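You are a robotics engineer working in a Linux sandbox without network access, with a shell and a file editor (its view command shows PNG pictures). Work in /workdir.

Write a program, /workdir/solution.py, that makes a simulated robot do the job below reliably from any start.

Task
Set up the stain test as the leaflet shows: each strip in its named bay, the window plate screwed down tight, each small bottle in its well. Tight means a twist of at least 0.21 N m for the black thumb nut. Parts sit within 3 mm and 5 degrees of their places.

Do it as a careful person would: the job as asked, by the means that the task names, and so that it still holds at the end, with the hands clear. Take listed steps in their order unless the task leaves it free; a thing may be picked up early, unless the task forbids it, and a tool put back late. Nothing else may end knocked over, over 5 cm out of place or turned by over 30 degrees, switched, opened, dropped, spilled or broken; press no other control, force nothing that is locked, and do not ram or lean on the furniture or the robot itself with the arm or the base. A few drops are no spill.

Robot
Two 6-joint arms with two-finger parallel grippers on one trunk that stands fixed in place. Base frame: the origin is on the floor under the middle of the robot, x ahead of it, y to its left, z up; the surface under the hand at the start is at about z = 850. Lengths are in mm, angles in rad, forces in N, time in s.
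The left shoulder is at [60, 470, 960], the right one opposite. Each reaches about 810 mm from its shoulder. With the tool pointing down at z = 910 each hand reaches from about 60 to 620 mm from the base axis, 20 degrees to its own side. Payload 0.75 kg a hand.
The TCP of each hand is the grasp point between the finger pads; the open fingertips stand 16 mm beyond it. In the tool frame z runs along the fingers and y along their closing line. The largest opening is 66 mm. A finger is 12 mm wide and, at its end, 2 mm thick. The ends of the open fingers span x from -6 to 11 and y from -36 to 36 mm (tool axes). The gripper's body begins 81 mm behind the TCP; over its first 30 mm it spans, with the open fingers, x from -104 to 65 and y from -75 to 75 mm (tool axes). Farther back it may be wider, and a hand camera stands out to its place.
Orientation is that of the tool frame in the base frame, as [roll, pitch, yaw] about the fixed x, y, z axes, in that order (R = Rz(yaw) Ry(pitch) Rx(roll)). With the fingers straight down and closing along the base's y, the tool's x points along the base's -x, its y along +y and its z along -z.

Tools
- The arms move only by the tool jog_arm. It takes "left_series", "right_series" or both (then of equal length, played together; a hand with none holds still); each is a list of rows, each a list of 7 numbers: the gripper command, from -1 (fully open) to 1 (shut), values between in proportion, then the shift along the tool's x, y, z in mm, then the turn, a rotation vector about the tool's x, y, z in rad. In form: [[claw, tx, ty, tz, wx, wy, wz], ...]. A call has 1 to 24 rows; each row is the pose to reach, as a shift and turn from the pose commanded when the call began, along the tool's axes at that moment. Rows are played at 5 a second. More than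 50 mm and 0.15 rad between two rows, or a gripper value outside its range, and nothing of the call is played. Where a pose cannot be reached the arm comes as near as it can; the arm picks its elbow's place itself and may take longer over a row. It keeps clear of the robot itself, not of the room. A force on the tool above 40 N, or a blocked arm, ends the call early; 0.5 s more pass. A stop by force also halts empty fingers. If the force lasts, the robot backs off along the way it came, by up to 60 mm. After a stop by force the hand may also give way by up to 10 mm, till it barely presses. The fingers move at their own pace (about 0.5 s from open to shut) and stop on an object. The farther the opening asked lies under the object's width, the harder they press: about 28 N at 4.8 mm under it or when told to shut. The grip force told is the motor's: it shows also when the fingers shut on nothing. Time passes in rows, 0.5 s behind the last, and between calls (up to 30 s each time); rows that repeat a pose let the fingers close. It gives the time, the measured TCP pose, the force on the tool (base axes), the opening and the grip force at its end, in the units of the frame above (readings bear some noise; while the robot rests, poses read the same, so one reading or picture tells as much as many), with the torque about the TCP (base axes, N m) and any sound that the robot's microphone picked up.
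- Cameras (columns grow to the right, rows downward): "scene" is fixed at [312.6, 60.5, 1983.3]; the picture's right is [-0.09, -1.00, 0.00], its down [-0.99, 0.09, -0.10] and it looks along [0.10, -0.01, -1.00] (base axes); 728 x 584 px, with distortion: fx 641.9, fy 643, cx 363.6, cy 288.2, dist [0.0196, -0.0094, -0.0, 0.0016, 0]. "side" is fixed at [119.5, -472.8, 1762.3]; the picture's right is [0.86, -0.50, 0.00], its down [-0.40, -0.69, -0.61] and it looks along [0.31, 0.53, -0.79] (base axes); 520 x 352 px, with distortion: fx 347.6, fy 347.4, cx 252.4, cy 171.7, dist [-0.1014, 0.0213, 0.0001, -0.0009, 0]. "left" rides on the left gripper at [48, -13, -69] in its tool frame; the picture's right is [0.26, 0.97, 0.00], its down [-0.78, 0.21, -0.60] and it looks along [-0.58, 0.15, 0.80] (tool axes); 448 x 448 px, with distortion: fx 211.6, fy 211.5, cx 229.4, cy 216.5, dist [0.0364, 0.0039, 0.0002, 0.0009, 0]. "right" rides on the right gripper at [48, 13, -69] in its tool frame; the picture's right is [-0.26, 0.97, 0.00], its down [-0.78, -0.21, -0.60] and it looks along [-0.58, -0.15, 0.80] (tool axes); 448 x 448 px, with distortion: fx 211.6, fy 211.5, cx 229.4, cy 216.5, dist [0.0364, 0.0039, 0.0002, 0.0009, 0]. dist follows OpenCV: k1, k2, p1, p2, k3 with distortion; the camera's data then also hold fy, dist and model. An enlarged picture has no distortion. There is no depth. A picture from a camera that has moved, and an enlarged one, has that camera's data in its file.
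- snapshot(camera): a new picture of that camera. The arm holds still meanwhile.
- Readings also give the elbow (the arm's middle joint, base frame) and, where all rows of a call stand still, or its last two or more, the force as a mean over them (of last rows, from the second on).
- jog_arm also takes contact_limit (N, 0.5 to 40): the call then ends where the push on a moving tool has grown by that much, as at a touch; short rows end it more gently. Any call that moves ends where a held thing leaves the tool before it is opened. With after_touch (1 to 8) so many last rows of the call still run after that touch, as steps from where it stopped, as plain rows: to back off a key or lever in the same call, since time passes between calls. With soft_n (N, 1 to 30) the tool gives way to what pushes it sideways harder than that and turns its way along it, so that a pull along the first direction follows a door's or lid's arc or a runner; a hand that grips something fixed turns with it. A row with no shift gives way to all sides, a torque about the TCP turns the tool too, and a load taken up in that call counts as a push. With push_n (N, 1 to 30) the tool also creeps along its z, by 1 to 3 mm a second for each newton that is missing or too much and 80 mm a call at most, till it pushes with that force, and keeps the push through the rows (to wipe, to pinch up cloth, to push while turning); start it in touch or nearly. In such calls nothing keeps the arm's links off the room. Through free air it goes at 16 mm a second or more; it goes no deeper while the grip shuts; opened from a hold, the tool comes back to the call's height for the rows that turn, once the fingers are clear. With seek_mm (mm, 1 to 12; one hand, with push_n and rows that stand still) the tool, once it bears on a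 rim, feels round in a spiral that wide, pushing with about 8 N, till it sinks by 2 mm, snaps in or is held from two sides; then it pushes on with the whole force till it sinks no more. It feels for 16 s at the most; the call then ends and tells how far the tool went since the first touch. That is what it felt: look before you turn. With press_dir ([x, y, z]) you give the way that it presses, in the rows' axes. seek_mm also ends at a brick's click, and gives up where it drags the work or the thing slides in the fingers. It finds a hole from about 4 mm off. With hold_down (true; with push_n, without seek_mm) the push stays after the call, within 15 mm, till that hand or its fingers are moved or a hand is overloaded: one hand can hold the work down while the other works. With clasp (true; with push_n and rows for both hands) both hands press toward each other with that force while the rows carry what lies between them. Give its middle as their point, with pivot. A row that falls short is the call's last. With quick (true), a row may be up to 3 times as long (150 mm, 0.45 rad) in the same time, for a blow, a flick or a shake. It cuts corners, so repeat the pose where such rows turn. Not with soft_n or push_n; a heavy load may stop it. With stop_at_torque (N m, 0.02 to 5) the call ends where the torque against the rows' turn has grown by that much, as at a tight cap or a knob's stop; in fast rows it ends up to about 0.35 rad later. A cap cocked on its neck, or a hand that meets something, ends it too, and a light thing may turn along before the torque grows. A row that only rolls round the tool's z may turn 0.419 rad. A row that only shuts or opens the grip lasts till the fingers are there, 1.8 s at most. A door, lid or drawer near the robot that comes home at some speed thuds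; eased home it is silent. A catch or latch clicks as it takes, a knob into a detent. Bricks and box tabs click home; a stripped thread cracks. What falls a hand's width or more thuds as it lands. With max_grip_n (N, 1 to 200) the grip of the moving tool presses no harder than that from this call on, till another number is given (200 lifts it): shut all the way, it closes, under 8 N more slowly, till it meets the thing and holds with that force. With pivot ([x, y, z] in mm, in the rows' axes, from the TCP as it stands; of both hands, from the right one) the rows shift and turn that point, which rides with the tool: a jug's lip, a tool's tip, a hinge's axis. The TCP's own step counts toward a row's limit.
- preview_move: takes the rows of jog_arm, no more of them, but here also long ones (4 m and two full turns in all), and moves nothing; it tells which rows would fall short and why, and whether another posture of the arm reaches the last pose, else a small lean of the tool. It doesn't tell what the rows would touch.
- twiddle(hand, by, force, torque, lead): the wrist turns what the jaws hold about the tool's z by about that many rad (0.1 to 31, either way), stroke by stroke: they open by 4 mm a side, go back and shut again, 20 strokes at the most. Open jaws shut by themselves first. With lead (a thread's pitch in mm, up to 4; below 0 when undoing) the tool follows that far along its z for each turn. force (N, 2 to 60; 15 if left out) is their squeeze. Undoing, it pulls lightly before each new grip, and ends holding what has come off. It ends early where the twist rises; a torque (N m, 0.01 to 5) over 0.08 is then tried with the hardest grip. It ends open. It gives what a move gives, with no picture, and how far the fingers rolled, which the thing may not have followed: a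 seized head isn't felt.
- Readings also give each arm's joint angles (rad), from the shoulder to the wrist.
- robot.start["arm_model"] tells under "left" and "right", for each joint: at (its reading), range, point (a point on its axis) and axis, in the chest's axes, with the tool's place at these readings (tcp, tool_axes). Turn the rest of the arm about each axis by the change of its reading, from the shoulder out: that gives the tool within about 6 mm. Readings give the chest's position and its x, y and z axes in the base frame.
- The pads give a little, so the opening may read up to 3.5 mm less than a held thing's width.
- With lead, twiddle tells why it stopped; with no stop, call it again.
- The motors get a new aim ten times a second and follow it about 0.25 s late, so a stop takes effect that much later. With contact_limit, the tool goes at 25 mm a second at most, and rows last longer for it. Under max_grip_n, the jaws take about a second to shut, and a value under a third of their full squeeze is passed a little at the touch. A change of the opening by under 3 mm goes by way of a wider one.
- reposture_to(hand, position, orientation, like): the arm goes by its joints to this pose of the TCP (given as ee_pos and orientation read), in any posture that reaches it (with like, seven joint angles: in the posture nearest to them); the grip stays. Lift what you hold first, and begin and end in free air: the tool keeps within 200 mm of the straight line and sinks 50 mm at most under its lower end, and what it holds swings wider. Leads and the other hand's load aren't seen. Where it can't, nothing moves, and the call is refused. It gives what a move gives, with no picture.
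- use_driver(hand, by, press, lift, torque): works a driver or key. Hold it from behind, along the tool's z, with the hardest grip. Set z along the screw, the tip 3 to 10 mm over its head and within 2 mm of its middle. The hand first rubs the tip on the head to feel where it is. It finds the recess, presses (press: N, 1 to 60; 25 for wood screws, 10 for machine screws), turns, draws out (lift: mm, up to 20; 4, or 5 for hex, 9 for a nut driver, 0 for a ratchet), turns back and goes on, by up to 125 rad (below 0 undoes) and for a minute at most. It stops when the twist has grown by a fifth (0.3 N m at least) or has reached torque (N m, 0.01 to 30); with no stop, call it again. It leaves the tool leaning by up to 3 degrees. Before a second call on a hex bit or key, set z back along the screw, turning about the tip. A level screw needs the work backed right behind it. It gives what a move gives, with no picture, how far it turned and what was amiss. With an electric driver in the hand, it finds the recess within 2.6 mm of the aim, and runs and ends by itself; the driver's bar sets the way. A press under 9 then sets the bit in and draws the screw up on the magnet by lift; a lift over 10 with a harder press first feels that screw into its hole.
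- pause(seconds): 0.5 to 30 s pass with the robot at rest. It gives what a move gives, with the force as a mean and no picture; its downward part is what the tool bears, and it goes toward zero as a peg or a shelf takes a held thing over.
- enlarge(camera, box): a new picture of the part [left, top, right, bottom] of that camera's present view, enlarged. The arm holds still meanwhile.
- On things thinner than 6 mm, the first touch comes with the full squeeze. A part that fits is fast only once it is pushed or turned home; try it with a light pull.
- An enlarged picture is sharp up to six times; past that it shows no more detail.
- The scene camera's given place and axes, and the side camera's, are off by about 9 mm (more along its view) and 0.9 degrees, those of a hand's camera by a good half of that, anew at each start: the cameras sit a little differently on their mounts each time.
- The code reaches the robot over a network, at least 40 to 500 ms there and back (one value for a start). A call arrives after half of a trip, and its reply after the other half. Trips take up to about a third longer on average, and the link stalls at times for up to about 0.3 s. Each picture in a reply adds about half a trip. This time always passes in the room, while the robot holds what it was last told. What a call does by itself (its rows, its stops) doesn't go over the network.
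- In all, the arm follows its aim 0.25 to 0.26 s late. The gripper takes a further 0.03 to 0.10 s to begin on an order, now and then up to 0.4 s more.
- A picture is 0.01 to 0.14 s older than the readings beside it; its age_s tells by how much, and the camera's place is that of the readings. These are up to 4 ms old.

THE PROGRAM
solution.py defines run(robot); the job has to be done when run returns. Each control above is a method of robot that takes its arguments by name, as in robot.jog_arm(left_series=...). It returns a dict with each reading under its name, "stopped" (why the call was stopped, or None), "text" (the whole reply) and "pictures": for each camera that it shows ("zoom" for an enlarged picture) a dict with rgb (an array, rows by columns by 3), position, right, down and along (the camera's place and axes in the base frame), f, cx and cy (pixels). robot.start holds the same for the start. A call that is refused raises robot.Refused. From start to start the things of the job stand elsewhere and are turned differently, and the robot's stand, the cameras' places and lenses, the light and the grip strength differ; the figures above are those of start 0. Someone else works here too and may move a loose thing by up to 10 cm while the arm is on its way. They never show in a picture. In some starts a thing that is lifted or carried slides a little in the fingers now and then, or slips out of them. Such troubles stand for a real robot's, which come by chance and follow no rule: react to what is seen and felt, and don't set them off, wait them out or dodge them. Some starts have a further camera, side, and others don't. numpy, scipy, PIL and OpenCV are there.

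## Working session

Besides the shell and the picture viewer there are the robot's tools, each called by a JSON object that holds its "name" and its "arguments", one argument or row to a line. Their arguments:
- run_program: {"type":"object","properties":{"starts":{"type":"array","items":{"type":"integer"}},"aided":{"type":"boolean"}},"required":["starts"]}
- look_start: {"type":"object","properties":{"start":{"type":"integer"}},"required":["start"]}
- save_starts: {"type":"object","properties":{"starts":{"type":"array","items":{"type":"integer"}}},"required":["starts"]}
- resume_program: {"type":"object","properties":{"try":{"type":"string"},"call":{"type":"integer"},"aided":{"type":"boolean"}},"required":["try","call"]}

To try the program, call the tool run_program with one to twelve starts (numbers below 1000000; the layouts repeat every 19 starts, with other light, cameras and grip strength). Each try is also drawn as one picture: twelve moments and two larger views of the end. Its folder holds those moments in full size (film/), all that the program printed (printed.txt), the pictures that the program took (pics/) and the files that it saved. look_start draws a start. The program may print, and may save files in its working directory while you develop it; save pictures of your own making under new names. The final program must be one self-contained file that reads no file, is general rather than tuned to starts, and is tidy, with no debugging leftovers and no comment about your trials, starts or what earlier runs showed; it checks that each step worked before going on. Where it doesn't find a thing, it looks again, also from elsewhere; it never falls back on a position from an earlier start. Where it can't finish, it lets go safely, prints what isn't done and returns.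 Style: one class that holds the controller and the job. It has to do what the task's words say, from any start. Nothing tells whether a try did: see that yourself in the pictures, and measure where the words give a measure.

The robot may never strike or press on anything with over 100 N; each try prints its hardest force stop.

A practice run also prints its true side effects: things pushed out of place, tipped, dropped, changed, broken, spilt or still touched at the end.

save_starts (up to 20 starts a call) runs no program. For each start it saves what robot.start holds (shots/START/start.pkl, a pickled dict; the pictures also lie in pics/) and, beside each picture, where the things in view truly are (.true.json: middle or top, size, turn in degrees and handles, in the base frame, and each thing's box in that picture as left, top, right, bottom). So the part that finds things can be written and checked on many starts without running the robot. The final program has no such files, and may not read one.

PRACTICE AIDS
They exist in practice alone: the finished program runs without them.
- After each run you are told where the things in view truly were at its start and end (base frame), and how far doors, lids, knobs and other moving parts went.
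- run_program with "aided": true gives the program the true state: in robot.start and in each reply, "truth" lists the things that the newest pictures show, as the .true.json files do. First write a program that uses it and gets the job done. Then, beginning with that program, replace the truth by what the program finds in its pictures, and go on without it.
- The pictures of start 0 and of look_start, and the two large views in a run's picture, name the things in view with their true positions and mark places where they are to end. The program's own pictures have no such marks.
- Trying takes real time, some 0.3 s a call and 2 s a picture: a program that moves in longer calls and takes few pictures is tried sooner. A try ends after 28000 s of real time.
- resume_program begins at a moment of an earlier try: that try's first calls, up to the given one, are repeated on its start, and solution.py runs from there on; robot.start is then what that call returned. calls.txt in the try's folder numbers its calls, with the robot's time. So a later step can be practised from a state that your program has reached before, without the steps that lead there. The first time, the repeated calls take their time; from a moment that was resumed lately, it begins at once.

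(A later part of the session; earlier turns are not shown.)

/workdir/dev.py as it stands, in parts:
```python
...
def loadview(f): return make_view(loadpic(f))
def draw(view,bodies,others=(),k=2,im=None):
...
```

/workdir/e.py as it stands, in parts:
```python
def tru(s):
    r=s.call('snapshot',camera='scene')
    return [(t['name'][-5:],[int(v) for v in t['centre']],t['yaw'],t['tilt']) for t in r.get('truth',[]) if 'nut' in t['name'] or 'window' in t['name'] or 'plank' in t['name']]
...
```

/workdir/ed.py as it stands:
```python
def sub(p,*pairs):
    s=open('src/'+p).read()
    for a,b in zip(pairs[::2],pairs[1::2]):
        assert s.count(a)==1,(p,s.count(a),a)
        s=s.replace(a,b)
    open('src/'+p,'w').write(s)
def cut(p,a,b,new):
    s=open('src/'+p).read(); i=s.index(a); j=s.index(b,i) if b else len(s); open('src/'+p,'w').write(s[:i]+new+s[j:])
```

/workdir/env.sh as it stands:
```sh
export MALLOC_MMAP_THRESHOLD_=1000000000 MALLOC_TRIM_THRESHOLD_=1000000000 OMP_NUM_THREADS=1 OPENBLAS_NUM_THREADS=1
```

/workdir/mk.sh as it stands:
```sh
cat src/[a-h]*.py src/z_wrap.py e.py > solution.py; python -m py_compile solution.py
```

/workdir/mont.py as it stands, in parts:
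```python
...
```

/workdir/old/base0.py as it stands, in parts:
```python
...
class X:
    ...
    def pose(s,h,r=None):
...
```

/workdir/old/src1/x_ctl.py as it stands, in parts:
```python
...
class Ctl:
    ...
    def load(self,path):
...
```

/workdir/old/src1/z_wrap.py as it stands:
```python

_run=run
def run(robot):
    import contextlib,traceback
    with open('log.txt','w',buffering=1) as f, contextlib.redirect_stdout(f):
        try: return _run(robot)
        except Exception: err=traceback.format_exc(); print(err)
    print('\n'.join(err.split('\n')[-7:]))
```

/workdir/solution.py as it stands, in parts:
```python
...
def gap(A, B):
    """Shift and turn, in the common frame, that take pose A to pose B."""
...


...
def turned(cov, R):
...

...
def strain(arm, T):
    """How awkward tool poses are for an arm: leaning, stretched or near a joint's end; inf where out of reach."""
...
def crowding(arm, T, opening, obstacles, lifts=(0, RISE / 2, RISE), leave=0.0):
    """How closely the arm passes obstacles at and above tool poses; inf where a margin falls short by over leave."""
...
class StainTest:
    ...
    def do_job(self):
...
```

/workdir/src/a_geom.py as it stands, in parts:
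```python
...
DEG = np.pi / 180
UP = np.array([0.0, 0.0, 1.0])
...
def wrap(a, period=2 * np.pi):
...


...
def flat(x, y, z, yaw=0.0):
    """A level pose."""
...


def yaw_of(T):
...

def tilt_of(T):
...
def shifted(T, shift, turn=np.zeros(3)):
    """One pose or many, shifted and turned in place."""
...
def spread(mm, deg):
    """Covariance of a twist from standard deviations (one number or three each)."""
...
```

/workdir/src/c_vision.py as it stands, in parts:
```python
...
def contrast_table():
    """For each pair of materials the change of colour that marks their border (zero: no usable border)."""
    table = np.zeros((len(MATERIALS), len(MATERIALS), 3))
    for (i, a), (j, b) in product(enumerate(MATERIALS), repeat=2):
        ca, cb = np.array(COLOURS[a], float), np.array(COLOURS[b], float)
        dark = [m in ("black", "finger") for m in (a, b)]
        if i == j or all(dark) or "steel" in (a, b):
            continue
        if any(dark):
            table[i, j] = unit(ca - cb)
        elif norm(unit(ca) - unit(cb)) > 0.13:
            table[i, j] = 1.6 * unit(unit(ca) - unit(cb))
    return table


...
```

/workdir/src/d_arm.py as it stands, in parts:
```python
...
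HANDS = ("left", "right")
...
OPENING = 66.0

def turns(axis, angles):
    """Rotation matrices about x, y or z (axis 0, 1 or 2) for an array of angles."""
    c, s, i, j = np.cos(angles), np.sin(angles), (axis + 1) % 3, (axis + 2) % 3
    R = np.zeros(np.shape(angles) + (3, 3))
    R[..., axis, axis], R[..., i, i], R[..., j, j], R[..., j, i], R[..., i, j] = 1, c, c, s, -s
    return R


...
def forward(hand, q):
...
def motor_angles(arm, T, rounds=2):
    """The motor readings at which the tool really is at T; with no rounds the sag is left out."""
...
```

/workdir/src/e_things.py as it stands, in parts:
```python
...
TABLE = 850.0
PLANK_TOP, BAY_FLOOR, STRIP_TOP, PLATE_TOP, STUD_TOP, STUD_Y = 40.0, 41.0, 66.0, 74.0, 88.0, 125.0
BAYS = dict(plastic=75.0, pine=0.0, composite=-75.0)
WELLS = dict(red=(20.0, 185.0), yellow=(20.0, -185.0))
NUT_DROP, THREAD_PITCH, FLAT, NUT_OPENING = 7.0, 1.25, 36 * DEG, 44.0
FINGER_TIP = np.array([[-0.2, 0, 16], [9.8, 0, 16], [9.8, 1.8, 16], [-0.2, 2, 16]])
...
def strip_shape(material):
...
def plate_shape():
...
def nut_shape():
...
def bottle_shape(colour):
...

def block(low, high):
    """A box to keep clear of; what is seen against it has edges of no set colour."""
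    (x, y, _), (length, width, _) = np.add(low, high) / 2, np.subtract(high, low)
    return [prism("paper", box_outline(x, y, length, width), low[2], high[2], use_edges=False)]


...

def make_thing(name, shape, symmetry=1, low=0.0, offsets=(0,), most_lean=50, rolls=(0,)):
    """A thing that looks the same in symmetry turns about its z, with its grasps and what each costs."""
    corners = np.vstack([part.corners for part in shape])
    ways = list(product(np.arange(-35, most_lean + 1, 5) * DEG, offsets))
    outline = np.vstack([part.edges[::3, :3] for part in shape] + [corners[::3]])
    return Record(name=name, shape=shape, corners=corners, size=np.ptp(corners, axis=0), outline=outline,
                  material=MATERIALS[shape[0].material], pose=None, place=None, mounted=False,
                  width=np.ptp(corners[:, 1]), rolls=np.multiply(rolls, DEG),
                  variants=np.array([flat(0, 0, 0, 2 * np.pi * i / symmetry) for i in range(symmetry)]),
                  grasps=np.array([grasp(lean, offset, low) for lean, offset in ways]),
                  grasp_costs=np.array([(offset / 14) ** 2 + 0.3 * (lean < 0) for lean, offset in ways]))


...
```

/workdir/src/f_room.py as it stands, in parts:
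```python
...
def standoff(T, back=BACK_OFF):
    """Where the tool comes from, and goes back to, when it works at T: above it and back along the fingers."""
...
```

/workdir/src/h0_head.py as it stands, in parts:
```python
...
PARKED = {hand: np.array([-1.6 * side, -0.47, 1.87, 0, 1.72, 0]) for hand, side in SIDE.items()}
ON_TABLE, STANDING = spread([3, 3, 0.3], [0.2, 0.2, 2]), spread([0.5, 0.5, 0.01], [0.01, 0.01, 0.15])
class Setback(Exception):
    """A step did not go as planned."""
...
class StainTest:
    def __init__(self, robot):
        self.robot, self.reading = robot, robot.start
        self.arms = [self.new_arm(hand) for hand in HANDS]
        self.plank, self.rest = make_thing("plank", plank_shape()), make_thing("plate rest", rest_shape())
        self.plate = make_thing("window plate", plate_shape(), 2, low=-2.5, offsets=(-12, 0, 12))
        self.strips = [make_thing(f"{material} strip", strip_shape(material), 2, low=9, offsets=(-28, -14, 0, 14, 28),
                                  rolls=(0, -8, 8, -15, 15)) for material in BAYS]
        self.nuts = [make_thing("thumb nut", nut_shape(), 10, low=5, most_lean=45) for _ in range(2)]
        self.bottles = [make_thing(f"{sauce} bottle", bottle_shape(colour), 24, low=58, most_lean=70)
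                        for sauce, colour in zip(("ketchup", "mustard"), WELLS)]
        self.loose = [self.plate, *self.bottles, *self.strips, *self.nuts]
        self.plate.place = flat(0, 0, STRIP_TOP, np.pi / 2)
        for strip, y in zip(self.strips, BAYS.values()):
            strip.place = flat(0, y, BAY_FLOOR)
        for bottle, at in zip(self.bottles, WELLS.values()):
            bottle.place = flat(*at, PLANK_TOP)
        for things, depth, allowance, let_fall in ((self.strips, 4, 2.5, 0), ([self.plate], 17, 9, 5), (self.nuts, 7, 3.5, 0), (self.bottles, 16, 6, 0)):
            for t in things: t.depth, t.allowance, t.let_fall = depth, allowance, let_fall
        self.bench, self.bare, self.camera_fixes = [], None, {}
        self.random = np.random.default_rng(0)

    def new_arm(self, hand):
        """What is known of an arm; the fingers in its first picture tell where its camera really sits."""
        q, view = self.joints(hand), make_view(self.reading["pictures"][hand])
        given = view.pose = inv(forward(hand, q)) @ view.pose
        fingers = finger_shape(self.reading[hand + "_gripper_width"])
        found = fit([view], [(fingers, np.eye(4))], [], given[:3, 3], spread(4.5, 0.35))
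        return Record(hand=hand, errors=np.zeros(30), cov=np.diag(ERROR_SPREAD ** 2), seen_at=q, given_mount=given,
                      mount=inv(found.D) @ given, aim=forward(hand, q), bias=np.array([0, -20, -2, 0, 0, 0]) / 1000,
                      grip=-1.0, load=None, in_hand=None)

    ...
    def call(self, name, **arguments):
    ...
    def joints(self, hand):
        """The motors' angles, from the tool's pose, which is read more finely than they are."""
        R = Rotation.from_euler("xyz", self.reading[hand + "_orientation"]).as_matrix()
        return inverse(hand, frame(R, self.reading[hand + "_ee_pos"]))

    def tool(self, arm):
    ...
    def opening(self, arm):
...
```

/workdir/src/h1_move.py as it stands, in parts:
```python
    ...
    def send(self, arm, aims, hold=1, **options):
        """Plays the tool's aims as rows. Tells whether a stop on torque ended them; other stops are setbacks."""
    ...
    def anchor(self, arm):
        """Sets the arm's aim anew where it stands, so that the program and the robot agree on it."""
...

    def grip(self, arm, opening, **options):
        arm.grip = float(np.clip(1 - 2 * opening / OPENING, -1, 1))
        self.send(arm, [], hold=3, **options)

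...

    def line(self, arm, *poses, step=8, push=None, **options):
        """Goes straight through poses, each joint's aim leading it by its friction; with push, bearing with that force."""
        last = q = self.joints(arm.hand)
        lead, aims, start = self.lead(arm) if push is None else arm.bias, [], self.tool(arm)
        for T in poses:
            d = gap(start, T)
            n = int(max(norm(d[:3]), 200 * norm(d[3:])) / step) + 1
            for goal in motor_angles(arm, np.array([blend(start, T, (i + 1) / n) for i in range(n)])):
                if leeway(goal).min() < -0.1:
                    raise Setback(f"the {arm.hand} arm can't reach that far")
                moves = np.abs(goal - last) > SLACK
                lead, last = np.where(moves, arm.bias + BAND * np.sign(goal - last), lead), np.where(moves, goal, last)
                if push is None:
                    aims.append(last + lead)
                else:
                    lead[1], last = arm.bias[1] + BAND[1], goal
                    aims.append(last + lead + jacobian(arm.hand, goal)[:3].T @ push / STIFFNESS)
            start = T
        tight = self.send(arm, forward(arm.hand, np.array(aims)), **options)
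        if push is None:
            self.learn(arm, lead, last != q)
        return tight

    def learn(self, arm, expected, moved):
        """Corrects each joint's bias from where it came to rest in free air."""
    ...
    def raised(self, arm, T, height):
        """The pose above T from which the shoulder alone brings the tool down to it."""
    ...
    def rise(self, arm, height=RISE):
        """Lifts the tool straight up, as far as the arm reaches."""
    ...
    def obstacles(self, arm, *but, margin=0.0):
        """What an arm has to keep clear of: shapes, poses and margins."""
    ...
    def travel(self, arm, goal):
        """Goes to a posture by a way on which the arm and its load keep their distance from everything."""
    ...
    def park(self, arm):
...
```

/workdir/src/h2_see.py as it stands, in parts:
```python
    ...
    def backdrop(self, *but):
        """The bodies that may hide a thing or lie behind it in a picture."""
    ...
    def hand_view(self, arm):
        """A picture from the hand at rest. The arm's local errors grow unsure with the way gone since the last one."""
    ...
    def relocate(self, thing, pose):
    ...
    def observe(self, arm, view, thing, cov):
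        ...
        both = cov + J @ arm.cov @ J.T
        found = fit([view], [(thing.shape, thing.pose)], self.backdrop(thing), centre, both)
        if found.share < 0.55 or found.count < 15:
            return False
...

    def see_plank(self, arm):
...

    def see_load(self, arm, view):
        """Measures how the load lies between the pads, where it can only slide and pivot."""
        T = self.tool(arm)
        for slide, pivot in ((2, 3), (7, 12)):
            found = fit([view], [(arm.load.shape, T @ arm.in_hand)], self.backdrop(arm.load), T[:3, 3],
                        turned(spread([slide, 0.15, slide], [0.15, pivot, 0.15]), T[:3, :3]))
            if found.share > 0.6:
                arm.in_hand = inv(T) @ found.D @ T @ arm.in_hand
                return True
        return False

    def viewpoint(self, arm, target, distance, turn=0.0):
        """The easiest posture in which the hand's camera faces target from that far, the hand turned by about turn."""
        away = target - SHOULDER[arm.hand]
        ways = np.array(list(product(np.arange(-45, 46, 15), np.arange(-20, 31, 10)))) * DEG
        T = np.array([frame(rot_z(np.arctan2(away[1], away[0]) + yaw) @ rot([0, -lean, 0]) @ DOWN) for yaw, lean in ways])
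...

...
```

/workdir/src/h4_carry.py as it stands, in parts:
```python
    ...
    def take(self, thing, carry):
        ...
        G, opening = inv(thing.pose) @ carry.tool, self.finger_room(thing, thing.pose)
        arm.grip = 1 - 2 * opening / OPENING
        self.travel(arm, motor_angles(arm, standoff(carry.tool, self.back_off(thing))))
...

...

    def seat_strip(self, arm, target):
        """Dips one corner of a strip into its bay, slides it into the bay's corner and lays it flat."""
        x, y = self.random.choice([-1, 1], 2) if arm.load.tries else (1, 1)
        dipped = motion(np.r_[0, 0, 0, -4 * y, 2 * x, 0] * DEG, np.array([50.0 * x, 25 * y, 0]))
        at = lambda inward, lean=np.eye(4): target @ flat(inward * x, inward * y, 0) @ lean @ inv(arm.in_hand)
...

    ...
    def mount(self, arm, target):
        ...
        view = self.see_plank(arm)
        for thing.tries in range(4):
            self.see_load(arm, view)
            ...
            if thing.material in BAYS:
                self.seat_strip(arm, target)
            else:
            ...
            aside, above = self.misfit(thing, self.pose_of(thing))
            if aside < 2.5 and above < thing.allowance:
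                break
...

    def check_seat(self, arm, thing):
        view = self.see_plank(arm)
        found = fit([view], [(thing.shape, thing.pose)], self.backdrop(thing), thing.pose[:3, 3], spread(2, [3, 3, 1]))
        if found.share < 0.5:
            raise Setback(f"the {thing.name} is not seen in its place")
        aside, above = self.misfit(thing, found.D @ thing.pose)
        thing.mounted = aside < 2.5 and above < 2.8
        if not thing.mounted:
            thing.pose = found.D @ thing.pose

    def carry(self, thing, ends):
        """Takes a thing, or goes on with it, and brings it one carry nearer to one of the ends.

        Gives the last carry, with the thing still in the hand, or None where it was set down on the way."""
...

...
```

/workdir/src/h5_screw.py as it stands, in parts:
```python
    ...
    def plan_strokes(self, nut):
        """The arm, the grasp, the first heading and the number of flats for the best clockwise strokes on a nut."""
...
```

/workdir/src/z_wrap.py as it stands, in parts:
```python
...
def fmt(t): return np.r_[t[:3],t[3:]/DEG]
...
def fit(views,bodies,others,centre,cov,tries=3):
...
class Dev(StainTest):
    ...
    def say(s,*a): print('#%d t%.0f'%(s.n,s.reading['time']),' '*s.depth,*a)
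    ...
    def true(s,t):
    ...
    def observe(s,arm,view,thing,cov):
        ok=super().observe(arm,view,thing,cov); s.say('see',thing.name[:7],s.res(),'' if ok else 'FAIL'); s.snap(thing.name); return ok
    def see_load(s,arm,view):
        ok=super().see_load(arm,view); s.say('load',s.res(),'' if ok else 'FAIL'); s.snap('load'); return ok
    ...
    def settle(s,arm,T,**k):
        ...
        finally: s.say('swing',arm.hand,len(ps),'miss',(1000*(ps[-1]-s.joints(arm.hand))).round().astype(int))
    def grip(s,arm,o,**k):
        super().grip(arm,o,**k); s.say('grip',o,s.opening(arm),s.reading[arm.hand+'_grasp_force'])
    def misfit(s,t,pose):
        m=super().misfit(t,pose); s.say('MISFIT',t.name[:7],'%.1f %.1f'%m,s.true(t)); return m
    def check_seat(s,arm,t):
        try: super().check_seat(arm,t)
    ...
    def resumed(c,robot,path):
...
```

View /workdir/v/a.png

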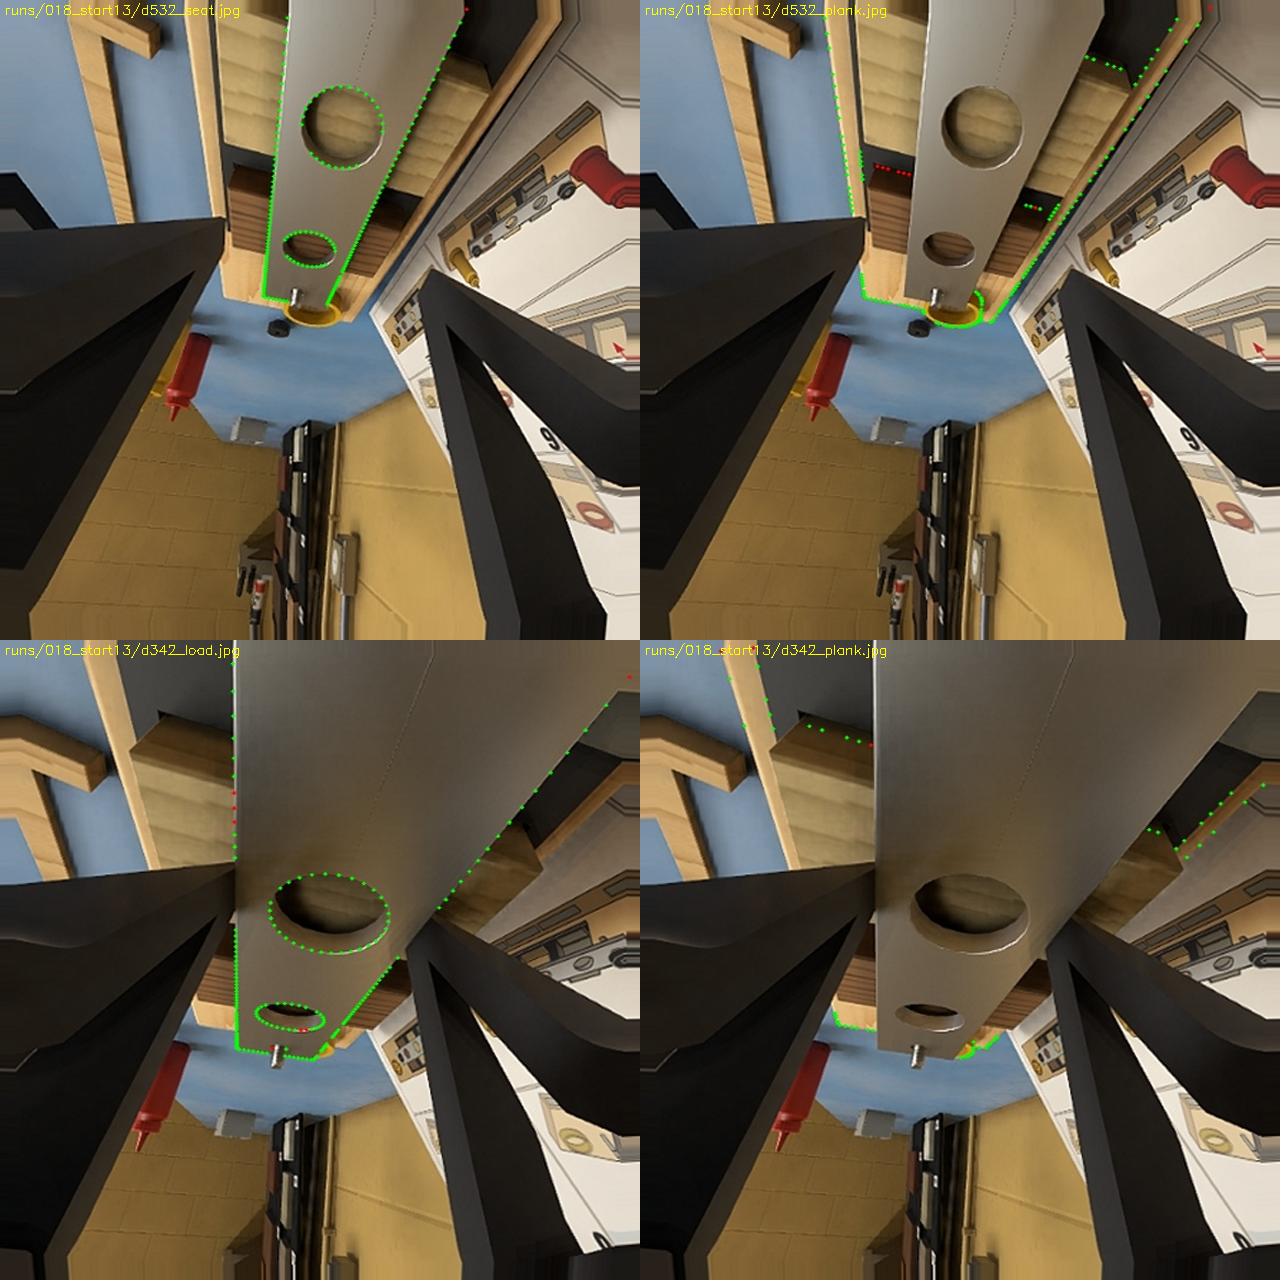

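```bash
cd /workdir && . ./env.sh && cat > off.py <<'E'
from dev import *
def snaps(run):
    calls=[int(l.split()[0]) for l in open(f'{run}/calls.txt') if l.strip().endswith('snapshot')]
    pics=sorted((f for f in glob.glob(f'{run}/pics/*.png') if not os.path.basename(f).startswith('000')),key=lambda f:int(os.path.basename(f).split('_')[0]))
    return dict(zip(calls[-len(pics):],pics))
def at_call(run,n,state,opening=60):
    j=StainTest.__new__(StainTest); j.__dict__.update(pickle.load(open(f'{run}/s{state:03d}.pkl','rb'))); f=snaps(run)[n]
    v=loadview(f); hand=f.split('_')[-1][:-4]; j.reading={}
    for a in j.arms:
        F=v.pose@inv(a.given_mount) if a.hand==hand else forward(a.hand,PARKED[a.hand])
        j.reading.update({a.hand+'_ee_pos':F[:3,3],a.hand+'_orientation':Rotation.from_matrix(F[:3,:3]).as_euler('xyz'),a.hand+'_gripper_width':opening})
    arm=j.arms[HANDS.index(hand)]; v.pose=j.tool(arm)@arm.mount
    return j,arm,v
E
cat > /tmp/x.py <<'E'
import sys; sys.path.insert(0,'/workdir')
from off import *
R='/workdir/runs/018_start13'
for n,op,dz in ((532,60,0),(342,49.5,3),(353,49.5,2),(434,49.5,3),(507,49.5,3),(527,49.5,3)):
  for inc in (0,1):
    j,arm,v=at_call(R,n,534,op); P=j.plank; pl=j.plate; pl.pose=shifted(pl.pose,dz*UP)
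    parts=[P]+(j.strips if inc else [])
    for it in range(2):
        f=fit([v],[(pl.shape,pl.pose)],j.backdrop(pl),pl.pose[:3,3],spread(3,1.5)); pl.pose=f.D@pl.pose
        g=fit([v],[(t.shape,t.pose) for t in parts],j.backdrop(*parts),P.pose[:3,3],spread(3,.4))
        for t in [P]+j.strips: t.pose=g.D@t.pose
    print(n,inc,'plate rel',(inv(P.pose)@pl.pose)[:3,3],'sh %.2f n%d'%(g.share,g.count),'sd',np.sqrt(np.diag(g.cov))[:3])
    if n in(532,342): cv2.imwrite(f'v/t{n}_{inc}.png',draw(v,[(t.shape,t.pose) for t in parts],j.backdrop(*parts),k=2))
E
python /tmp/x.py; rm -f v/a.png; python mont.py v/a.png 2 640 v/t532_1.png v/t342_1.png
```

```text
532 0 plate rel [ 0.09  2.44 64.58] sh 0.94 n163 sd [0.21 1.06 0.42]
532 1 plate rel [ 0.16 -0.35 64.86] sh 0.81 n211 sd [0.24 0.41 0.45]
342 0 plate rel [-0.86  3.43 67.27] sh 0.94 n63 sd [0.11 0.25 0.15]
342 1 plate rel [-0.58  0.92 67.39] sh 0.70 n84 sd [0.13 0.21 0.18]
353 0 plate rel [ 0.03  3.2  66.72] sh 0.93 n64 sd [0.11 0.28 0.15]
353 1 plate rel [ 0.34  0.91 66.83] sh 0.71 n87 sd [0.13 0.21 0.18]
434 0 plate rel [-0.42  3.41 67.15] sh 0.95 n46 sd [0.12 0.34 0.15]
434 1 plate rel [ 0.41  0.24 67.39] sh 0.76 n78 sd [0.14 0.29 0.19]
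507 0 plate rel [-0.21  2.95 67.18] sh 0.93 n47 sd [0.11 0.28 0.14]
507 1 plate rel [ 0.34  0.   67.85] sh 0.74 n69 sd [0.14 0.27 0.17]
527 0 plate rel [ 0.38  2.01 67.17] sh 0.89 n40 sd [0.11 0.25 0.14]
527 1 plate rel [ 0.6  -0.74 67.79] sh 0.74 n66 sd [0.14 0.23 0.17]
```

View /workdir/v/a.png

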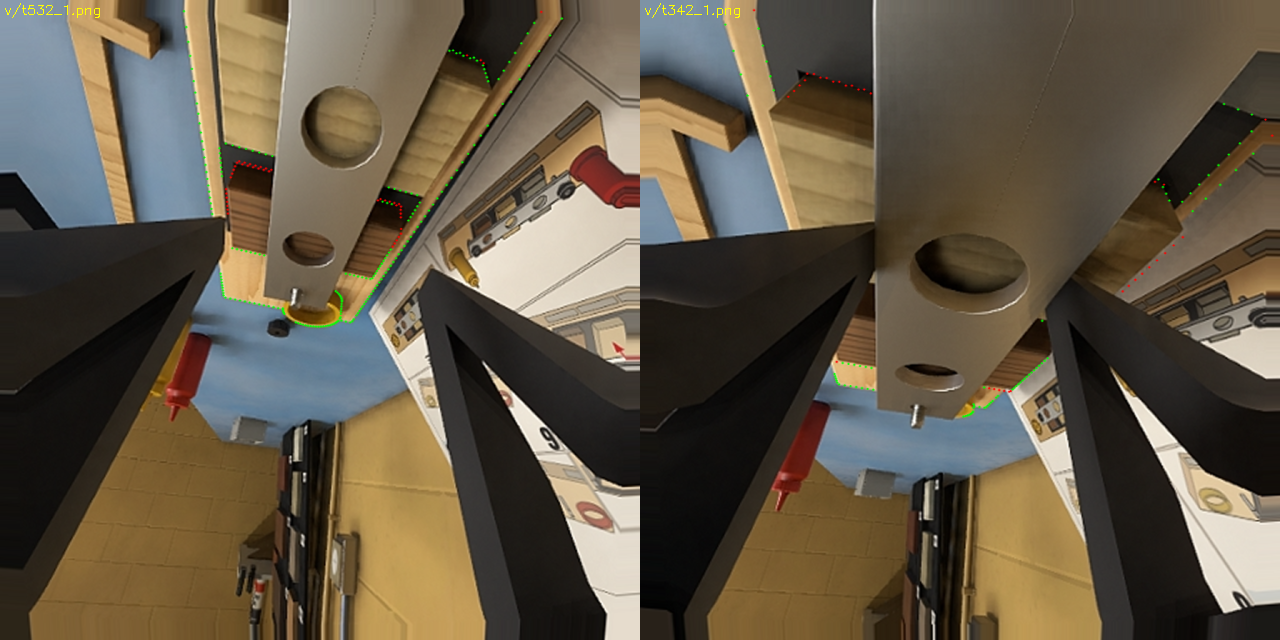

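```bash
cd /workdir && . ./env.sh && python - <<'E'
from ed import *
sub('c_vision.py','''        if i == j or all(dark) or "steel" in (a, b):''','''        if i == j or all(dark) or "steel" in (a, b) or (a == "black" and b in ("plastic", "pine", "composite")):''')
E
cat > /tmp/x.py <<'E'
import sys; sys.path.insert(0,'/workdir')
from off import *
R='/workdir/runs/018_start13'
S=snaps(R)
for n in [k for k in S if 532<=k<=660 and 'scene' not in S[k]]:
    j,arm,v=at_call(R,n,619 if n>580 else 557,45); P=j.plank
    if n<600:
        for t in j.nuts: t.pose=None
    g=fit([v],[(P.shape,P.pose)],j.backdrop(P),P.pose[:3,3],spread(3,.4))
    if g.count<80: continue
    j.relocate(P,g.D@P.pose); out=[]
    for t in j.strips+[j.plate]:
        f=fit([v],[(t.shape,t.pose)],j.backdrop(t),t.pose[:3,3],spread([.5,.5,3],.1))
        out.append('%s %5.1f (%.1f n%3d)'%(t.name[:3],f.twist[2],np.sqrt(f.cov[2,2]),f.count))
    print(n,'n%3d'%g.count,'sdz %.1f'%np.sqrt(g.cov[2,2]),*out)
E
python /tmp/x.py
```

```text
532 n155 sdz 0.4 pla   0.0 (3.0 n  0) pin  -1.1 (0.5 n 21) com  -1.8 (0.5 n 22) win  -1.7 (0.4 n163)
536 n153 sdz 1.0 pla   0.0 (3.0 n  0) pin   0.0 (3.0 n  0) com   2.3 (0.7 n 21) win   0.0 (3.0 n  0)
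546 n111 sdz 0.9 pla   0.0 (3.0 n  0) pin   0.0 (3.0 n  0) com   3.9 (0.5 n 20) win   7.1 (0.5 n  1)
559 n 81 sdz 1.0 pla   0.0 (3.0 n  0) pin   0.0 (3.0 n  0) com   0.0 (3.0 n  0) win   0.0 (3.0 n  0)
572 n237 sdz 1.0 pla  -0.2 (0.8 n 27) pin  -1.3 (2.0 n 16) com   0.0 (3.0 n  0) win   1.2 (1.0 n 57)
579 n201 sdz 0.9 pla   6.6 (0.4 n 33) pin   0.0 (3.0 n  0) com   0.0 (3.0 n  0) win  -1.0 (0.6 n 37)Traceback (most recent call last):
  File "/tmp/x.py", line 11, in <module>
    j.relocate(P,g.D@P.pose); out=[]
    ~~~~~~~~~~^^^^^^^^^^^^^^
  File "/tmp/all_4193.py", line 1087, in relocate
    part.pose = pose @ inv(thing.pose) @ part.pose
                ~~~~~~~~~~~~~~~~~~~~~~~^~~~~~~~~~~
ValueError: matmul: Input operand 1 does not have enough dimensions (has 0, gufunc core with signature (n?,k),(k,m?)->(n?,m?) requires 1)
```

```bash
cd /workdir && . ./env.sh && cat > e.py <<'E'
def tru(s):
    r=s.call('snapshot',camera='scene')
    return [(t['name'][-5:],[int(v) for v in t['centre']],t['yaw'],t['tilt']) for t in r.get('truth',[]) if 'nut' in t['name'] or 'window' in t['name']]
def rd(s,arm):
    h=arm.hand; return 'M%s w%.1f g%.0f'%((1000*np.array(s.reading[h+'_moment'])).astype(int),s.opening(arm),s.reading[h+'_grasp_force'])
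def experiment(robot):
    s=Dev.resumed(robot,'/workdir/runs/019_start13/s761.pkl')
    for a in s.arms: s.anchor(a)
    for k,nut in enumerate(s.nuts[::-1]):
        for a in s.arms: s.park(a)
        p=s.plan_strokes(nut); arm=p.arm; s.say(p.arm.hand,p.heading/DEG,p.flats,180-tilt_of(p.grasp)/DEG)
        at=lambda turn: flat(*nut.pose[:3,3],p.heading-turn)@p.grasp
        now=lambda: -wrap(yaw_of(s.tool(arm)@inv(p.grasp))-p.heading+1.5)+1.5
        arm.grip=1-2*NUT_OPENING/OPENING
        s.travel(arm,motor_angles(arm,standoff(at(0))))
        s.observe(arm,s.hand_view(arm),s.plank,100*STANDING)
        s.settle(arm,s.raised(arm,at(0),20),mm=2,deg=1,tries=2); s.settle(arm,at(0),mm=1.5,deg=.8)
        s.see_plank(arm); s.settle(arm,at(0),mm=1.5,deg=.8)
        done=0; arc=min(p.flats,4)*FLAT; way=np.linspace(0,arc,int(arc/.14)+2); learn=s.learn
        while done<14:
            s.grip(arm,0); s.learn=lambda *a:None
            stop=s.line(arm,*[at(t) for t in way[1:]],step=30,stop_at_torque=.25); t=now()
            s.say('turned',stop,'%.0f'%((done+t)/DEG),rd(s,arm))
            if stop: break
            s.learn=learn; s.grip(arm,NUT_OPENING); done+=arc
            s.line(arm,*[at(t) for t in way[-2::-1]],step=30)
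        for i in range(6 if k==0 else 45):
            t+=(2 if k==0 else 4)*DEG; s.line(arm,at(t),step=30); s.say('%.0f %.1f'%((done+t)/DEG,(done+now())/DEG),rd(s,arm))
            if t>p.flats*FLAT+(.2 if k==0 else .9): break
        s.learn=learn; s.grip(arm,NUT_OPENING)
        s.rise(arm); s.say('done',tru(s))
E
sh mk.sh
```

```text
(no output)
```

{"name": "resume_program", "arguments": {
  "try": "019_start13",
  "call": 761,
  "aided": true
}}

```text
start 13: the program ran to its end; ended at 1515 s after 94 calls; force stops 0; side effects: stain nut1 is still touched; picture: runs/021_start13/film.png
truly, at the start (base frame, mm): plastic test strip middle [581.0, 383.0, 862.0], turned -44.0 degrees; pine test strip middle [344.0, 423.0, 862.0], turned -72.0 degrees; composite test strip middle [322.0, 294.0, 862.0], turned -13.0 degrees; window plate middle [317.0, -71.0, 868.0], turned -100.0 degrees; small ketchup bottle middle [336.0, -407.0, 920.0], turned 157.0 degrees; small mustard bottle middle [315.0, -328.0, 920.0], turned 6.0 degrees; black thumb nut middle [465.0, -285.0, 859.0], turned 103.0 degrees; black thumb nut middle [509.0, -218.0, 859.0], turned -14.0 degrees; plate rest middle [317.0, -71.0, 857.0], turned -100.0 degrees; stain test plank middle [460.0, 40.0, 894.0], turned -90.0 degrees; stain test leaflet middle [656.0, 15.0, 983.0], turned -87.0 degrees
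truly, at the end (base frame, mm): plastic test strip middle [480.0, 111.0, 903.0], turned -94.0 degrees; pine test strip middle [474.0, 36.0, 903.0], turned 86.0 degrees; composite test strip middle [469.0, -38.0, 903.0], turned 86.0 degrees; window plate middle [474.0, 36.0, 920.0], turned -94.0 degrees; small ketchup bottle middle [336.0, -407.0, 920.0], turned 157.0 degrees; small mustard bottle middle [315.0, -328.0, 920.0], turned 6.0 degrees; black thumb nut middle [465.0, -88.0, 933.0], turned 27.0 degrees; black thumb nut middle [483.0, 161.0, 933.0], turned 13.0 degrees; stain test plank middle [474.0, 37.0, 894.0], turned -94.0 degrees; stain test leaflet middle [660.0, 14.0, 983.0], turned -88.0 degrees; plate rest middle [316.0, -70.0, 857.0], turned -101.0 degrees
    tight = self.send(arm, forward(arm.hand, np.array(aims)), **options)
  File "solution.py", line 927, in send
    raise Setback(f"the {arm.hand} arm was stopped: {stopped}")
<run_path>.Setback: the left arm was stopped: stopped in row 1 (left hand): the held thing left the tool; the commanded pose is now the measured one
```

```bash
cd /workdir; cut -c1-190 runs/021_start13/log.txt | grep -v -E 'grip|settle|swing' | head -120
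```

```text
#763 t1341  right -269.8011421629964 3 19.99999999999997
#771 t1351  see plank [-2.1 -2.7  0.2  0.   0.  -0.7] sh0.97 n210 
#775 t1356  see plank [-0.2 -0.5  0.1  0.   0.  -0.1] sh0.92 n124 
#778 t1363  turned False 108 M[ 290 -100  110] w29.9 g27
#782 t1375  turned False 216 M[710 -60  90] w30.1 g26
#786 t1387  turned False 324 M[610 -80 120] w29.9 g26
#790 t1399     | stopped in row 13 (right hand): the torque grew by the amount asked; the commanded pose is now the measured one
#790 t1399  turned True 413 M[-360  280 -440] w29.9 g24
#791 t1400  415 412.7 M[ 310 -260  260] w29.9 g25
#792 t1401  417 414.3 M[390 -60 450] w29.9 g25
#793 t1402  419 416.3 M[ 70 220 410] w29.9 g25
#794 t1403  421 417.7 M[190 120 450] w29.9 g25
#795 t1405  423 419.8 M[ 280 -300  530] w29.9 g25
#796 t1406  425 421.5 M[230  90 540] w29.9 g25
#800 t1411  done [('plate', [464, 45, 921], -91.0, 0), ('b nut', [462, -79, 933], 30.0, 0), ('b nut', [466, 171, 934], 108.0, 0)]
#801 t1416  left -288.62203800098706 6 0.0
#804 t1425  see plank [-2.3 -0.4  0.  -0.   0.  -0.8] sh0.96 n203 
#807 t1430  see plank [-0.5  0.2  0.1  0.   0.1 -0. ] sh0.96 n153 
#813 t1441  turned False 144 M[ 290 -180   80] w29.9 g26
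#817 t1457  turned False 287 M[-290 -530  180] w29.7 g25
#821 t1472  turned False 431 M[-350 -460  340] w29.6 g26
#825 t1482     | stopped in row 4 (left hand): the torque grew by the amount asked; the commanded pose is now the measured one
#825 t1482  turned True 453 M[  80  280 -280] w30.0 g26
#826 t1483  457 453.6 M[ -60 -350  570] w30.0 g26
#827 t1484  461 458.0 M[-150 -340  480] w30.0 g26
#828 t1485  465 462.0 M[-160 -310  380] w30.9 g26
#829 t1486  469 466.0 M[100 170 390] w30.9 g26
#830 t1487  473 470.4 M[-90 -90 320] w30.9 g26
#831 t1488  477 474.3 M[ 30 200 280] w30.8 g26
#832 t1490  481 478.9 M[-170 -270  170] w30.7 g26
#833 t1491  485 483.1 M[-10 -30  80] w29.8 g26
#834 t1492  489 486.5 M[150 200 310] w29.8 g25
#835 t1493  493 489.5 M[170 260 590] w29.8 g26
#836 t1494  497 493.5 M[-110 -200  560] w30.2 g26
#837 t1495  501 497.6 M[-10 240 490] w30.3 g26
#838 t1496  505 501.6 M[-370  -90  490] w30.9 g26
#839 t1497  509 506.7 M[-220 -130  300] w30.8 g26
#840 t1498  513 510.9 M[-50 210 250] w29.9 g25
#841 t1500  517 514.5 M[-240   80  230] w29.8 g26
#842 t1501  521 518.5 M[-140   30  330] w29.4 g26
#843 t1502  525 521.9 M[  40 -300  410] w29.4 g26
#844 t1503  529 525.3 M[-80 -60 500] w29.4 g26
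#845 t1504  533 530.4 M[ -70 -250  230] w27.8 g26
#846 t1505  537 534.5 M[-50 320 180] w26.7 g26
#847 t1506  541 538.5 M[ 70 -10 170] w26.0 g26
#848 t1508  545 541.9 M[ 80 500 210] w25.4 g26
#849 t1509  549 545.6 M[110  60 400] w24.2 g26
#850 t1510  553 551.0 M[-110 -110   40] w21.7 g26
#851 t1511  557 554.4 M[110 210  90] w20.4 g26
#852 t1512  561 558.0 M[-50 240 160] w18.7 g26
#853 t1513  565 562.1 M[ 80 220 100] w17.6 g26
#854 t1514  569 566.7 M[ 70 -90  40] w0.3 g20
#855 t1515     | stopped in row 1 (left hand): the held thing left the tool; the commanded pose is now the measured one
Traceback (most recent call last):
  File "solution.py", line 1583, in run
    try: return experiment(robot)
                ~~~~~~~~~~^^^^^^^
  File "solution.py", line 1613, in experiment
    t+=(2 if k==0 else 4)*DEG; s.line(arm,at(t),step=30); s.say('%.0f %.1f'%((done+t)/DEG,(done+now())/DEG),rd(s,arm))
                               ~~~~~~^^^^^^^^^^^^^^^^^^^
  File "solution.py", line 972, in line
    tight = self.send(arm, forward(arm.hand, np.array(aims)), **options)
  File "solution.py", line 927, in send
    raise Setback(f"the {arm.hand} arm was stopped: {stopped}")
<run_path>.Setback: the left arm was stopped: stopped in row 1 (left hand): the held thing left the tool; the commanded pose is now the measured one
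```

```bash
cd /workdir && . ./env.sh
cat > src/h5_screw.py <<'E'

    # ------------------------------------------------------------ screwing

    def plan_strokes(self, nut):
        """The arm, the grasp and the first and last heading for the best clockwise strokes on a nut."""
        headings = -np.arange(40) * FLAT / 4
        T = np.array([flat(*nut.pose[:3, 3], heading) for heading in headings])[:, None] @ nut.grasps
        best, least = None, np.inf
        for arm in self.arms:
            cost, q = strain(arm, T), motor_angles(arm, T)
            possible = np.isfinite(cost)
            if not possible.any():
                continue
            cost[possible] += crowding(arm, T[possible], NUT_OPENING, self.obstacles(arm, nut), lifts=[0])
            effort = np.abs(np.roll(q, -1, 0) - q) / (FLAT / 4)
            cost = np.where(effort.max(-1) < 3, cost + 2 * effort[..., :5].max(-1), np.inf)
            for first, flats in product(range(40), range(1, 6)):
                total = cost[np.arange(first - 1, first + 4 * flats + 1) % 40].max(0) + 8 / flats
                if total.min() < least:
                    least = total.min()
                    best = Record(arm=arm, grasp=nut.grasps[total.argmin()], first=headings[first],
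                                  last=headings[first] - flats * FLAT)
        if best is None:
            raise Setback("no arm can turn the thumb nut")
        return best

    def nip(self, arm, poses):
        """Turns the held nut on in small steps. It is tight once the twist is reached or forces the jaws apart."""
        narrowest, friction = self.opening(arm), 0.06 + 0.25 * (np.pi - tilt_of(poses[0]))
        for T in poses:
            self.line(arm, T, step=30, free=False)
            twist = self.reading[arm.hand + "_moment"][2] - friction
            narrowest = min(narrowest, self.opening(arm))
            if twist > TIGHT or (twist > TIGHT / 2 and self.opening(arm) > narrowest + 0.6):
                return True
        return False

    def screw(self, nut, turns):
        """Screws a nut down, stroke by stroke, till it has made so many turns in all or is tight."""
        for arm in self.arms:
            self.park(arm)
        plan = self.plan_strokes(nut)
        arm, arm.grip = plan.arm, grip_for(NUT_OPENING)
        at = lambda heading: flat(*nut.pose[:3, 3], heading) @ plan.grasp
        arc = lambda a, b, step: [at(h) for h in np.linspace(a, b, int(abs(b - a) / step) + 2)[1:]]
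        now = lambda near: near + wrap(yaw_of(self.tool(arm) @ inv(plan.grasp)) - near)
        on_flats = lambda: plan.first + 6 * DEG - (plan.first + 6 * DEG - yaw_of(nut.pose)) % FLAT
        self.travel(arm, motor_angles(arm, standoff(at(on_flats()))))
        self.see_plank(arm)
        self.settle(arm, self.raised(arm, at(on_flats()), 20), mm=2, deg=1, tries=2)
        for stroke in range(150):
            start = on_flats()
            if stroke % 4 == 0:
                self.settle(arm, at(start), mm=1.5, deg=0.8)
                self.see_plank(arm)
                self.settle(arm, at(start), mm=1.5, deg=0.8)
            self.grip(arm, 0)
            if abs(self.opening(arm) - nut.width) > 3.5:
                nut.mounted = nut.turns > 1
                raise Setback("the fingers did not close on the thumb nut")
            nut.tight = nut.tight and self.nip(arm, arc(start, start - 12 * DEG, 3.1 * DEG))
            if not nut.tight and self.line(arm, *arc(now(start), plan.last, 0.14), step=30, free=False, stop_at_torque=0.25):
                reached = now((start + plan.last) / 2)
                nut.tight = self.nip(arm, arc(reached, max(reached - 24 * DEG, plan.last - 9 * DEG), 3.1 * DEG))
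            end = now((start + plan.last) / 2)
            nut.turns += (start - end) / (2 * np.pi)
            nut.pose = flat(*nut.pose[:2, 3], TABLE + max(PLATE_TOP, STUD_TOP - NUT_DROP - THREAD_PITCH * nut.turns), end)
            self.grip(arm, NUT_OPENING)
            if nut.tight or nut.turns >= turns:
                break
            self.line(arm, *arc(end, on_flats(), 0.14), step=30)
        self.rise(arm)

    def tighten(self):
        """Runs one nut nearly down, so that the plate can't tip; then tightens both in turn till one no longer gives."""
        if not any(nut.tight for nut in self.nuts) and self.nuts[0].turns < RUN_DOWN:
            self.screw(self.nuts[0], RUN_DOWN)
        for nut in self.nuts[::-1] * 4:
            before = nut.turns
            self.screw(nut, max(before + 1, RUN_DOWN + 2.5))
            if not nut.tight:
                raise Setback("a thumb nut does not get tight")
            if nut.turns - before < 0.07 and all(nut.tight for nut in self.nuts):
                return
        raise Setback("the thumb nuts keep giving")
E
python - <<'E'
from ed import *
sub('e_things.py','''PLANK_TOP, BAY_FLOOR, STRIP_TOP, PLATE_TOP, STUD_TOP, STUD_Y = 40.0, 41.0, 66.0, 74.0, 88.0, 125.0''',
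'''PLANK_TOP, STRIP_TOP, PLATE_TOP, STUD_TOP, STUD_Y = 40.0, 65.0, 73.0, 87.0, 125.0''',
'NUT_DROP, THREAD_PITCH, FLAT, NUT_OPENING = 7.0, 1.25, 36 * DEG, 44.0',
'''# A thumb nut: how far it drops over its stud, its pitch, the angle between its flats, the opening that clears it,
# the turns that bring it near the plate, and the twist aimed at (N m; at least 0.21 is asked for).
NUT_DROP, THREAD_PITCH, FLAT, NUT_OPENING, RUN_DOWN, TIGHT = 7.0, 1.25, 36 * DEG, 46.0, 5.2, 0.34''',
'''def block(low, high):''','''def upper_part(shape, z):
    """The shape without its edges below z."""
    return [Record(**{**vars(part), "edges": part.edges[part.edges[:, 2] >= z]}) for part in shape]


def block(low, high):''',
'''def make_thing(name, shape, symmetry=1, low=0.0, offsets=(0,), most_lean=50, rolls=(0,)):
    """A thing that looks the same in symmetry turns about its z, with its grasps and what each costs."""''',
'''def make_thing(name, shape, place=None, symmetry=1, low=0.0, offsets=(0,), most_lean=50, rolls=(0,),
               depth=0.0, let_fall=0.0, allowance=0.0):
    """A thing that looks the same in symmetry turns about its z, with its grasps and what each costs.

    It goes by depth past the edge that guides it to its place on the plank, is let go let_fall above that place,
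    and must by then be no higher than allowance."""''',
'''pose=None, place=None, mounted=False,
''','''pose=None, place=place, mounted=False,
                  depth=depth, let_fall=let_fall, allowance=allowance, turns=0.0, tight=False,
''')
sub('d_arm.py','''def turns(axis, angles):''','''def grip_for(opening):
    return float(np.clip(1 - 2 * opening / OPENING, -1, 1))


def turns(axis, angles):''')
cut('h0_head.py','        self.plate = make_thing(','        self.bench, self.bare','''        self.plate = make_thing("window plate", plate_shape(), flat(0, 0, STRIP_TOP, np.pi / 2), 2, low=-2.5,
                                offsets=(-12, 0, 12), depth=17, let_fall=5, allowance=10)
        self.strips = [make_thing(f"{material} strip", strip_shape(material), flat(0, y, PLANK_TOP), 2, low=9,
                                  offsets=(-28, -14, 0, 14, 28), rolls=(0, -8, 8, -15, 15), depth=5, allowance=2.3)
                       for material, y in BAYS.items()]
        self.nuts = [make_thing("thumb nut", nut_shape(), None, 10, low=5, most_lean=45, depth=NUT_DROP, allowance=3.5)
                     for _ in range(2)]
        self.bottles = [make_thing(f"{sauce} bottle", bottle_shape(colour), flat(*at, PLANK_TOP), 24, low=58,
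                                   most_lean=70, depth=16, allowance=8)
                        for sauce, (colour, at) in zip(("ketchup", "mustard"), WELLS.items())]
        self.loose = [self.plate, *self.bottles, *self.strips, *self.nuts]
''')
sub('h1_move.py','''        arm.grip = float(np.clip(1 - 2 * opening / OPENING, -1, 1))
        self.send(arm, [], hold=3, **options)''','''        arm.grip = grip_for(opening)
        self.send(arm, [], hold=2)''','def grip(self, arm, opening, **options):','def grip(self, arm, opening):',
'def line(self, arm, *poses, step=8, push=None, **options):','def line(self, arm, *poses, step=8, push=None, free=True, **options):',
'''        if push is None:
            self.learn(''','''        if free and push is None:
            self.learn(''')
sub('h2_see.py','''        found = fit([view], [(thing.shape, thing.pose)], self.backdrop(thing), centre, both)
''','''        parts = [thing] + [strip for strip in self.strips if strip.mounted and thing is self.plank]
        found = fit([view], [(part.shape, part.pose) for part in parts], self.backdrop(*parts), centre, both)
''')
cut('h2_see.py','    def see_load(','    def viewpoint(','''    def see_load(self, arm, view):
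        """Measures how the load lies between the pads, where it can only slide and pivot; small moves are likelier."""
        T, best, most = self.tool(arm), None, 0.45
        for slide, pivot, handicap in ((0.4, 0.4, 0), (2, 3, 0.1), (7, 12, 0.15)):
            found = fit([view], [(arm.load.shape, T @ arm.in_hand)], self.backdrop(arm.load), T[:3, 3],
                        turned(spread([slide, 0.15, slide], [0.15, pivot, 0.15]), T[:3, :3]))
            if found.share - handicap > most:
                best, most = found, found.share - handicap
            if most > 0.8:
                break
        if best:
            arm.in_hand = inv(T) @ best.D @ T @ arm.in_hand
        return bool(best)

''')
sub('h4_carry.py','arm.grip = 1 - 2 * opening / OPENING','arm.grip = grip_for(opening)',
'def seat_strip(self, arm, target):','def seat_strip(self, arm, target, x, y):',
'''        x, y = self.random.choice([-1, 1], 2) if arm.load.tries else (1, 1)
''','','for thing.tries in range(4):','for corner in ((1, 1), (-1, -1), (1, -1), (-1, 1)):','self.seat_strip(arm, target)','self.seat_strip(arm, target, *corner)',
'if aside < 2.5 and above < thing.allowance:','if aside < 5 and above < thing.allowance:')
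cut('h4_carry.py','    def check_seat(','    def carry(','''    def check_seat(self, arm, thing):
        """Looks whether a thing sits in its place, by those of its edges that then stay in sight."""
        view, shape = self.see_plank(arm), upper_part(thing.shape, min(thing.depth + 1, thing.size[2] / 2))
        for mm, deg, needed in ((0.8, 0.8, 0.7), (4, 5, 0.5)):
            found = fit([view], [(shape, thing.pose)], self.backdrop(thing), thing.pose[:3, 3], spread(mm, deg))
            if found.share > needed:
                aside, above = self.misfit(thing, found.D @ thing.pose)
                thing.mounted = aside < 3 and above < max(3, 0.3 * thing.depth)
                thing.pose = thing.pose if thing.mounted else found.D @ thing.pose
                return
        raise Setback(f"the {thing.name} is not seen in its place")

''')
sub('z_wrap.py','''    def grip(s,arm,o,**k):
        super().grip(arm,o,**k); s.say''','''    def nip(s,arm,poses):
        n=s.n; s.log=[]; r=super().nip(arm,poses); s.say('NIP',r,'lean %.0f'%(180-tilt_of(poses[0])/DEG),' '.join(s.log)); return r
    def line(s,arm,*p,**k):
        r=super().line(arm,*p,**k)
        if k.get('free')==False:
            x='%.2f/%.1f'%(s.reading[arm.hand+'_moment'][2],s.opening(arm)); s.log=getattr(s,'log',[])+[x]
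            if 'stop_at_torque' in k: s.say('stroke',r,x,fmt(gap(s.tool(arm),p[-1]))[[0,1,2,5]])
        return r
    def screw(s,nut,t):
        try: super().screw(nut,t)
        finally: s.say('SCREW','%.2f'%nut.turns,nut.tight,s.true(nut))
    def plan_strokes(s,nut):
        p=super().plan_strokes(nut); s.say('PLAN strokes',p.arm.hand,'lean %.0f arc %.0f'%(180-tilt_of(p.grasp)/DEG,(p.first-p.last)/DEG)); return p
    def grip(s,arm,o):
        super().grip(arm,o); s.say''')
E
grep -n BAY_FLOOR src/*.py; cat > e.py <<'E'
def experiment(robot):
    Dev(robot).do_job()
E
sh mk.sh; python -m pyflakes solution.py 2>/dev/null | head
```

```text
(no output)
```

```bash
cd /workdir && . ./env.sh && python - <<'E'
from ed import *
sub('h5_screw.py','''            if not nut.tight and self.line(arm, *arc(now(start), plan.last, 0.14), step=30, free=False, stop_at_torque=0.25):
''','''            way = arc(now(start), min(plan.last, now(start)), 0.14)
            if not nut.tight and self.line(arm, *way, step=30, free=False, stop_at_torque=0.25):
''')
E
sh mk.sh
```

```text
(no output)
```

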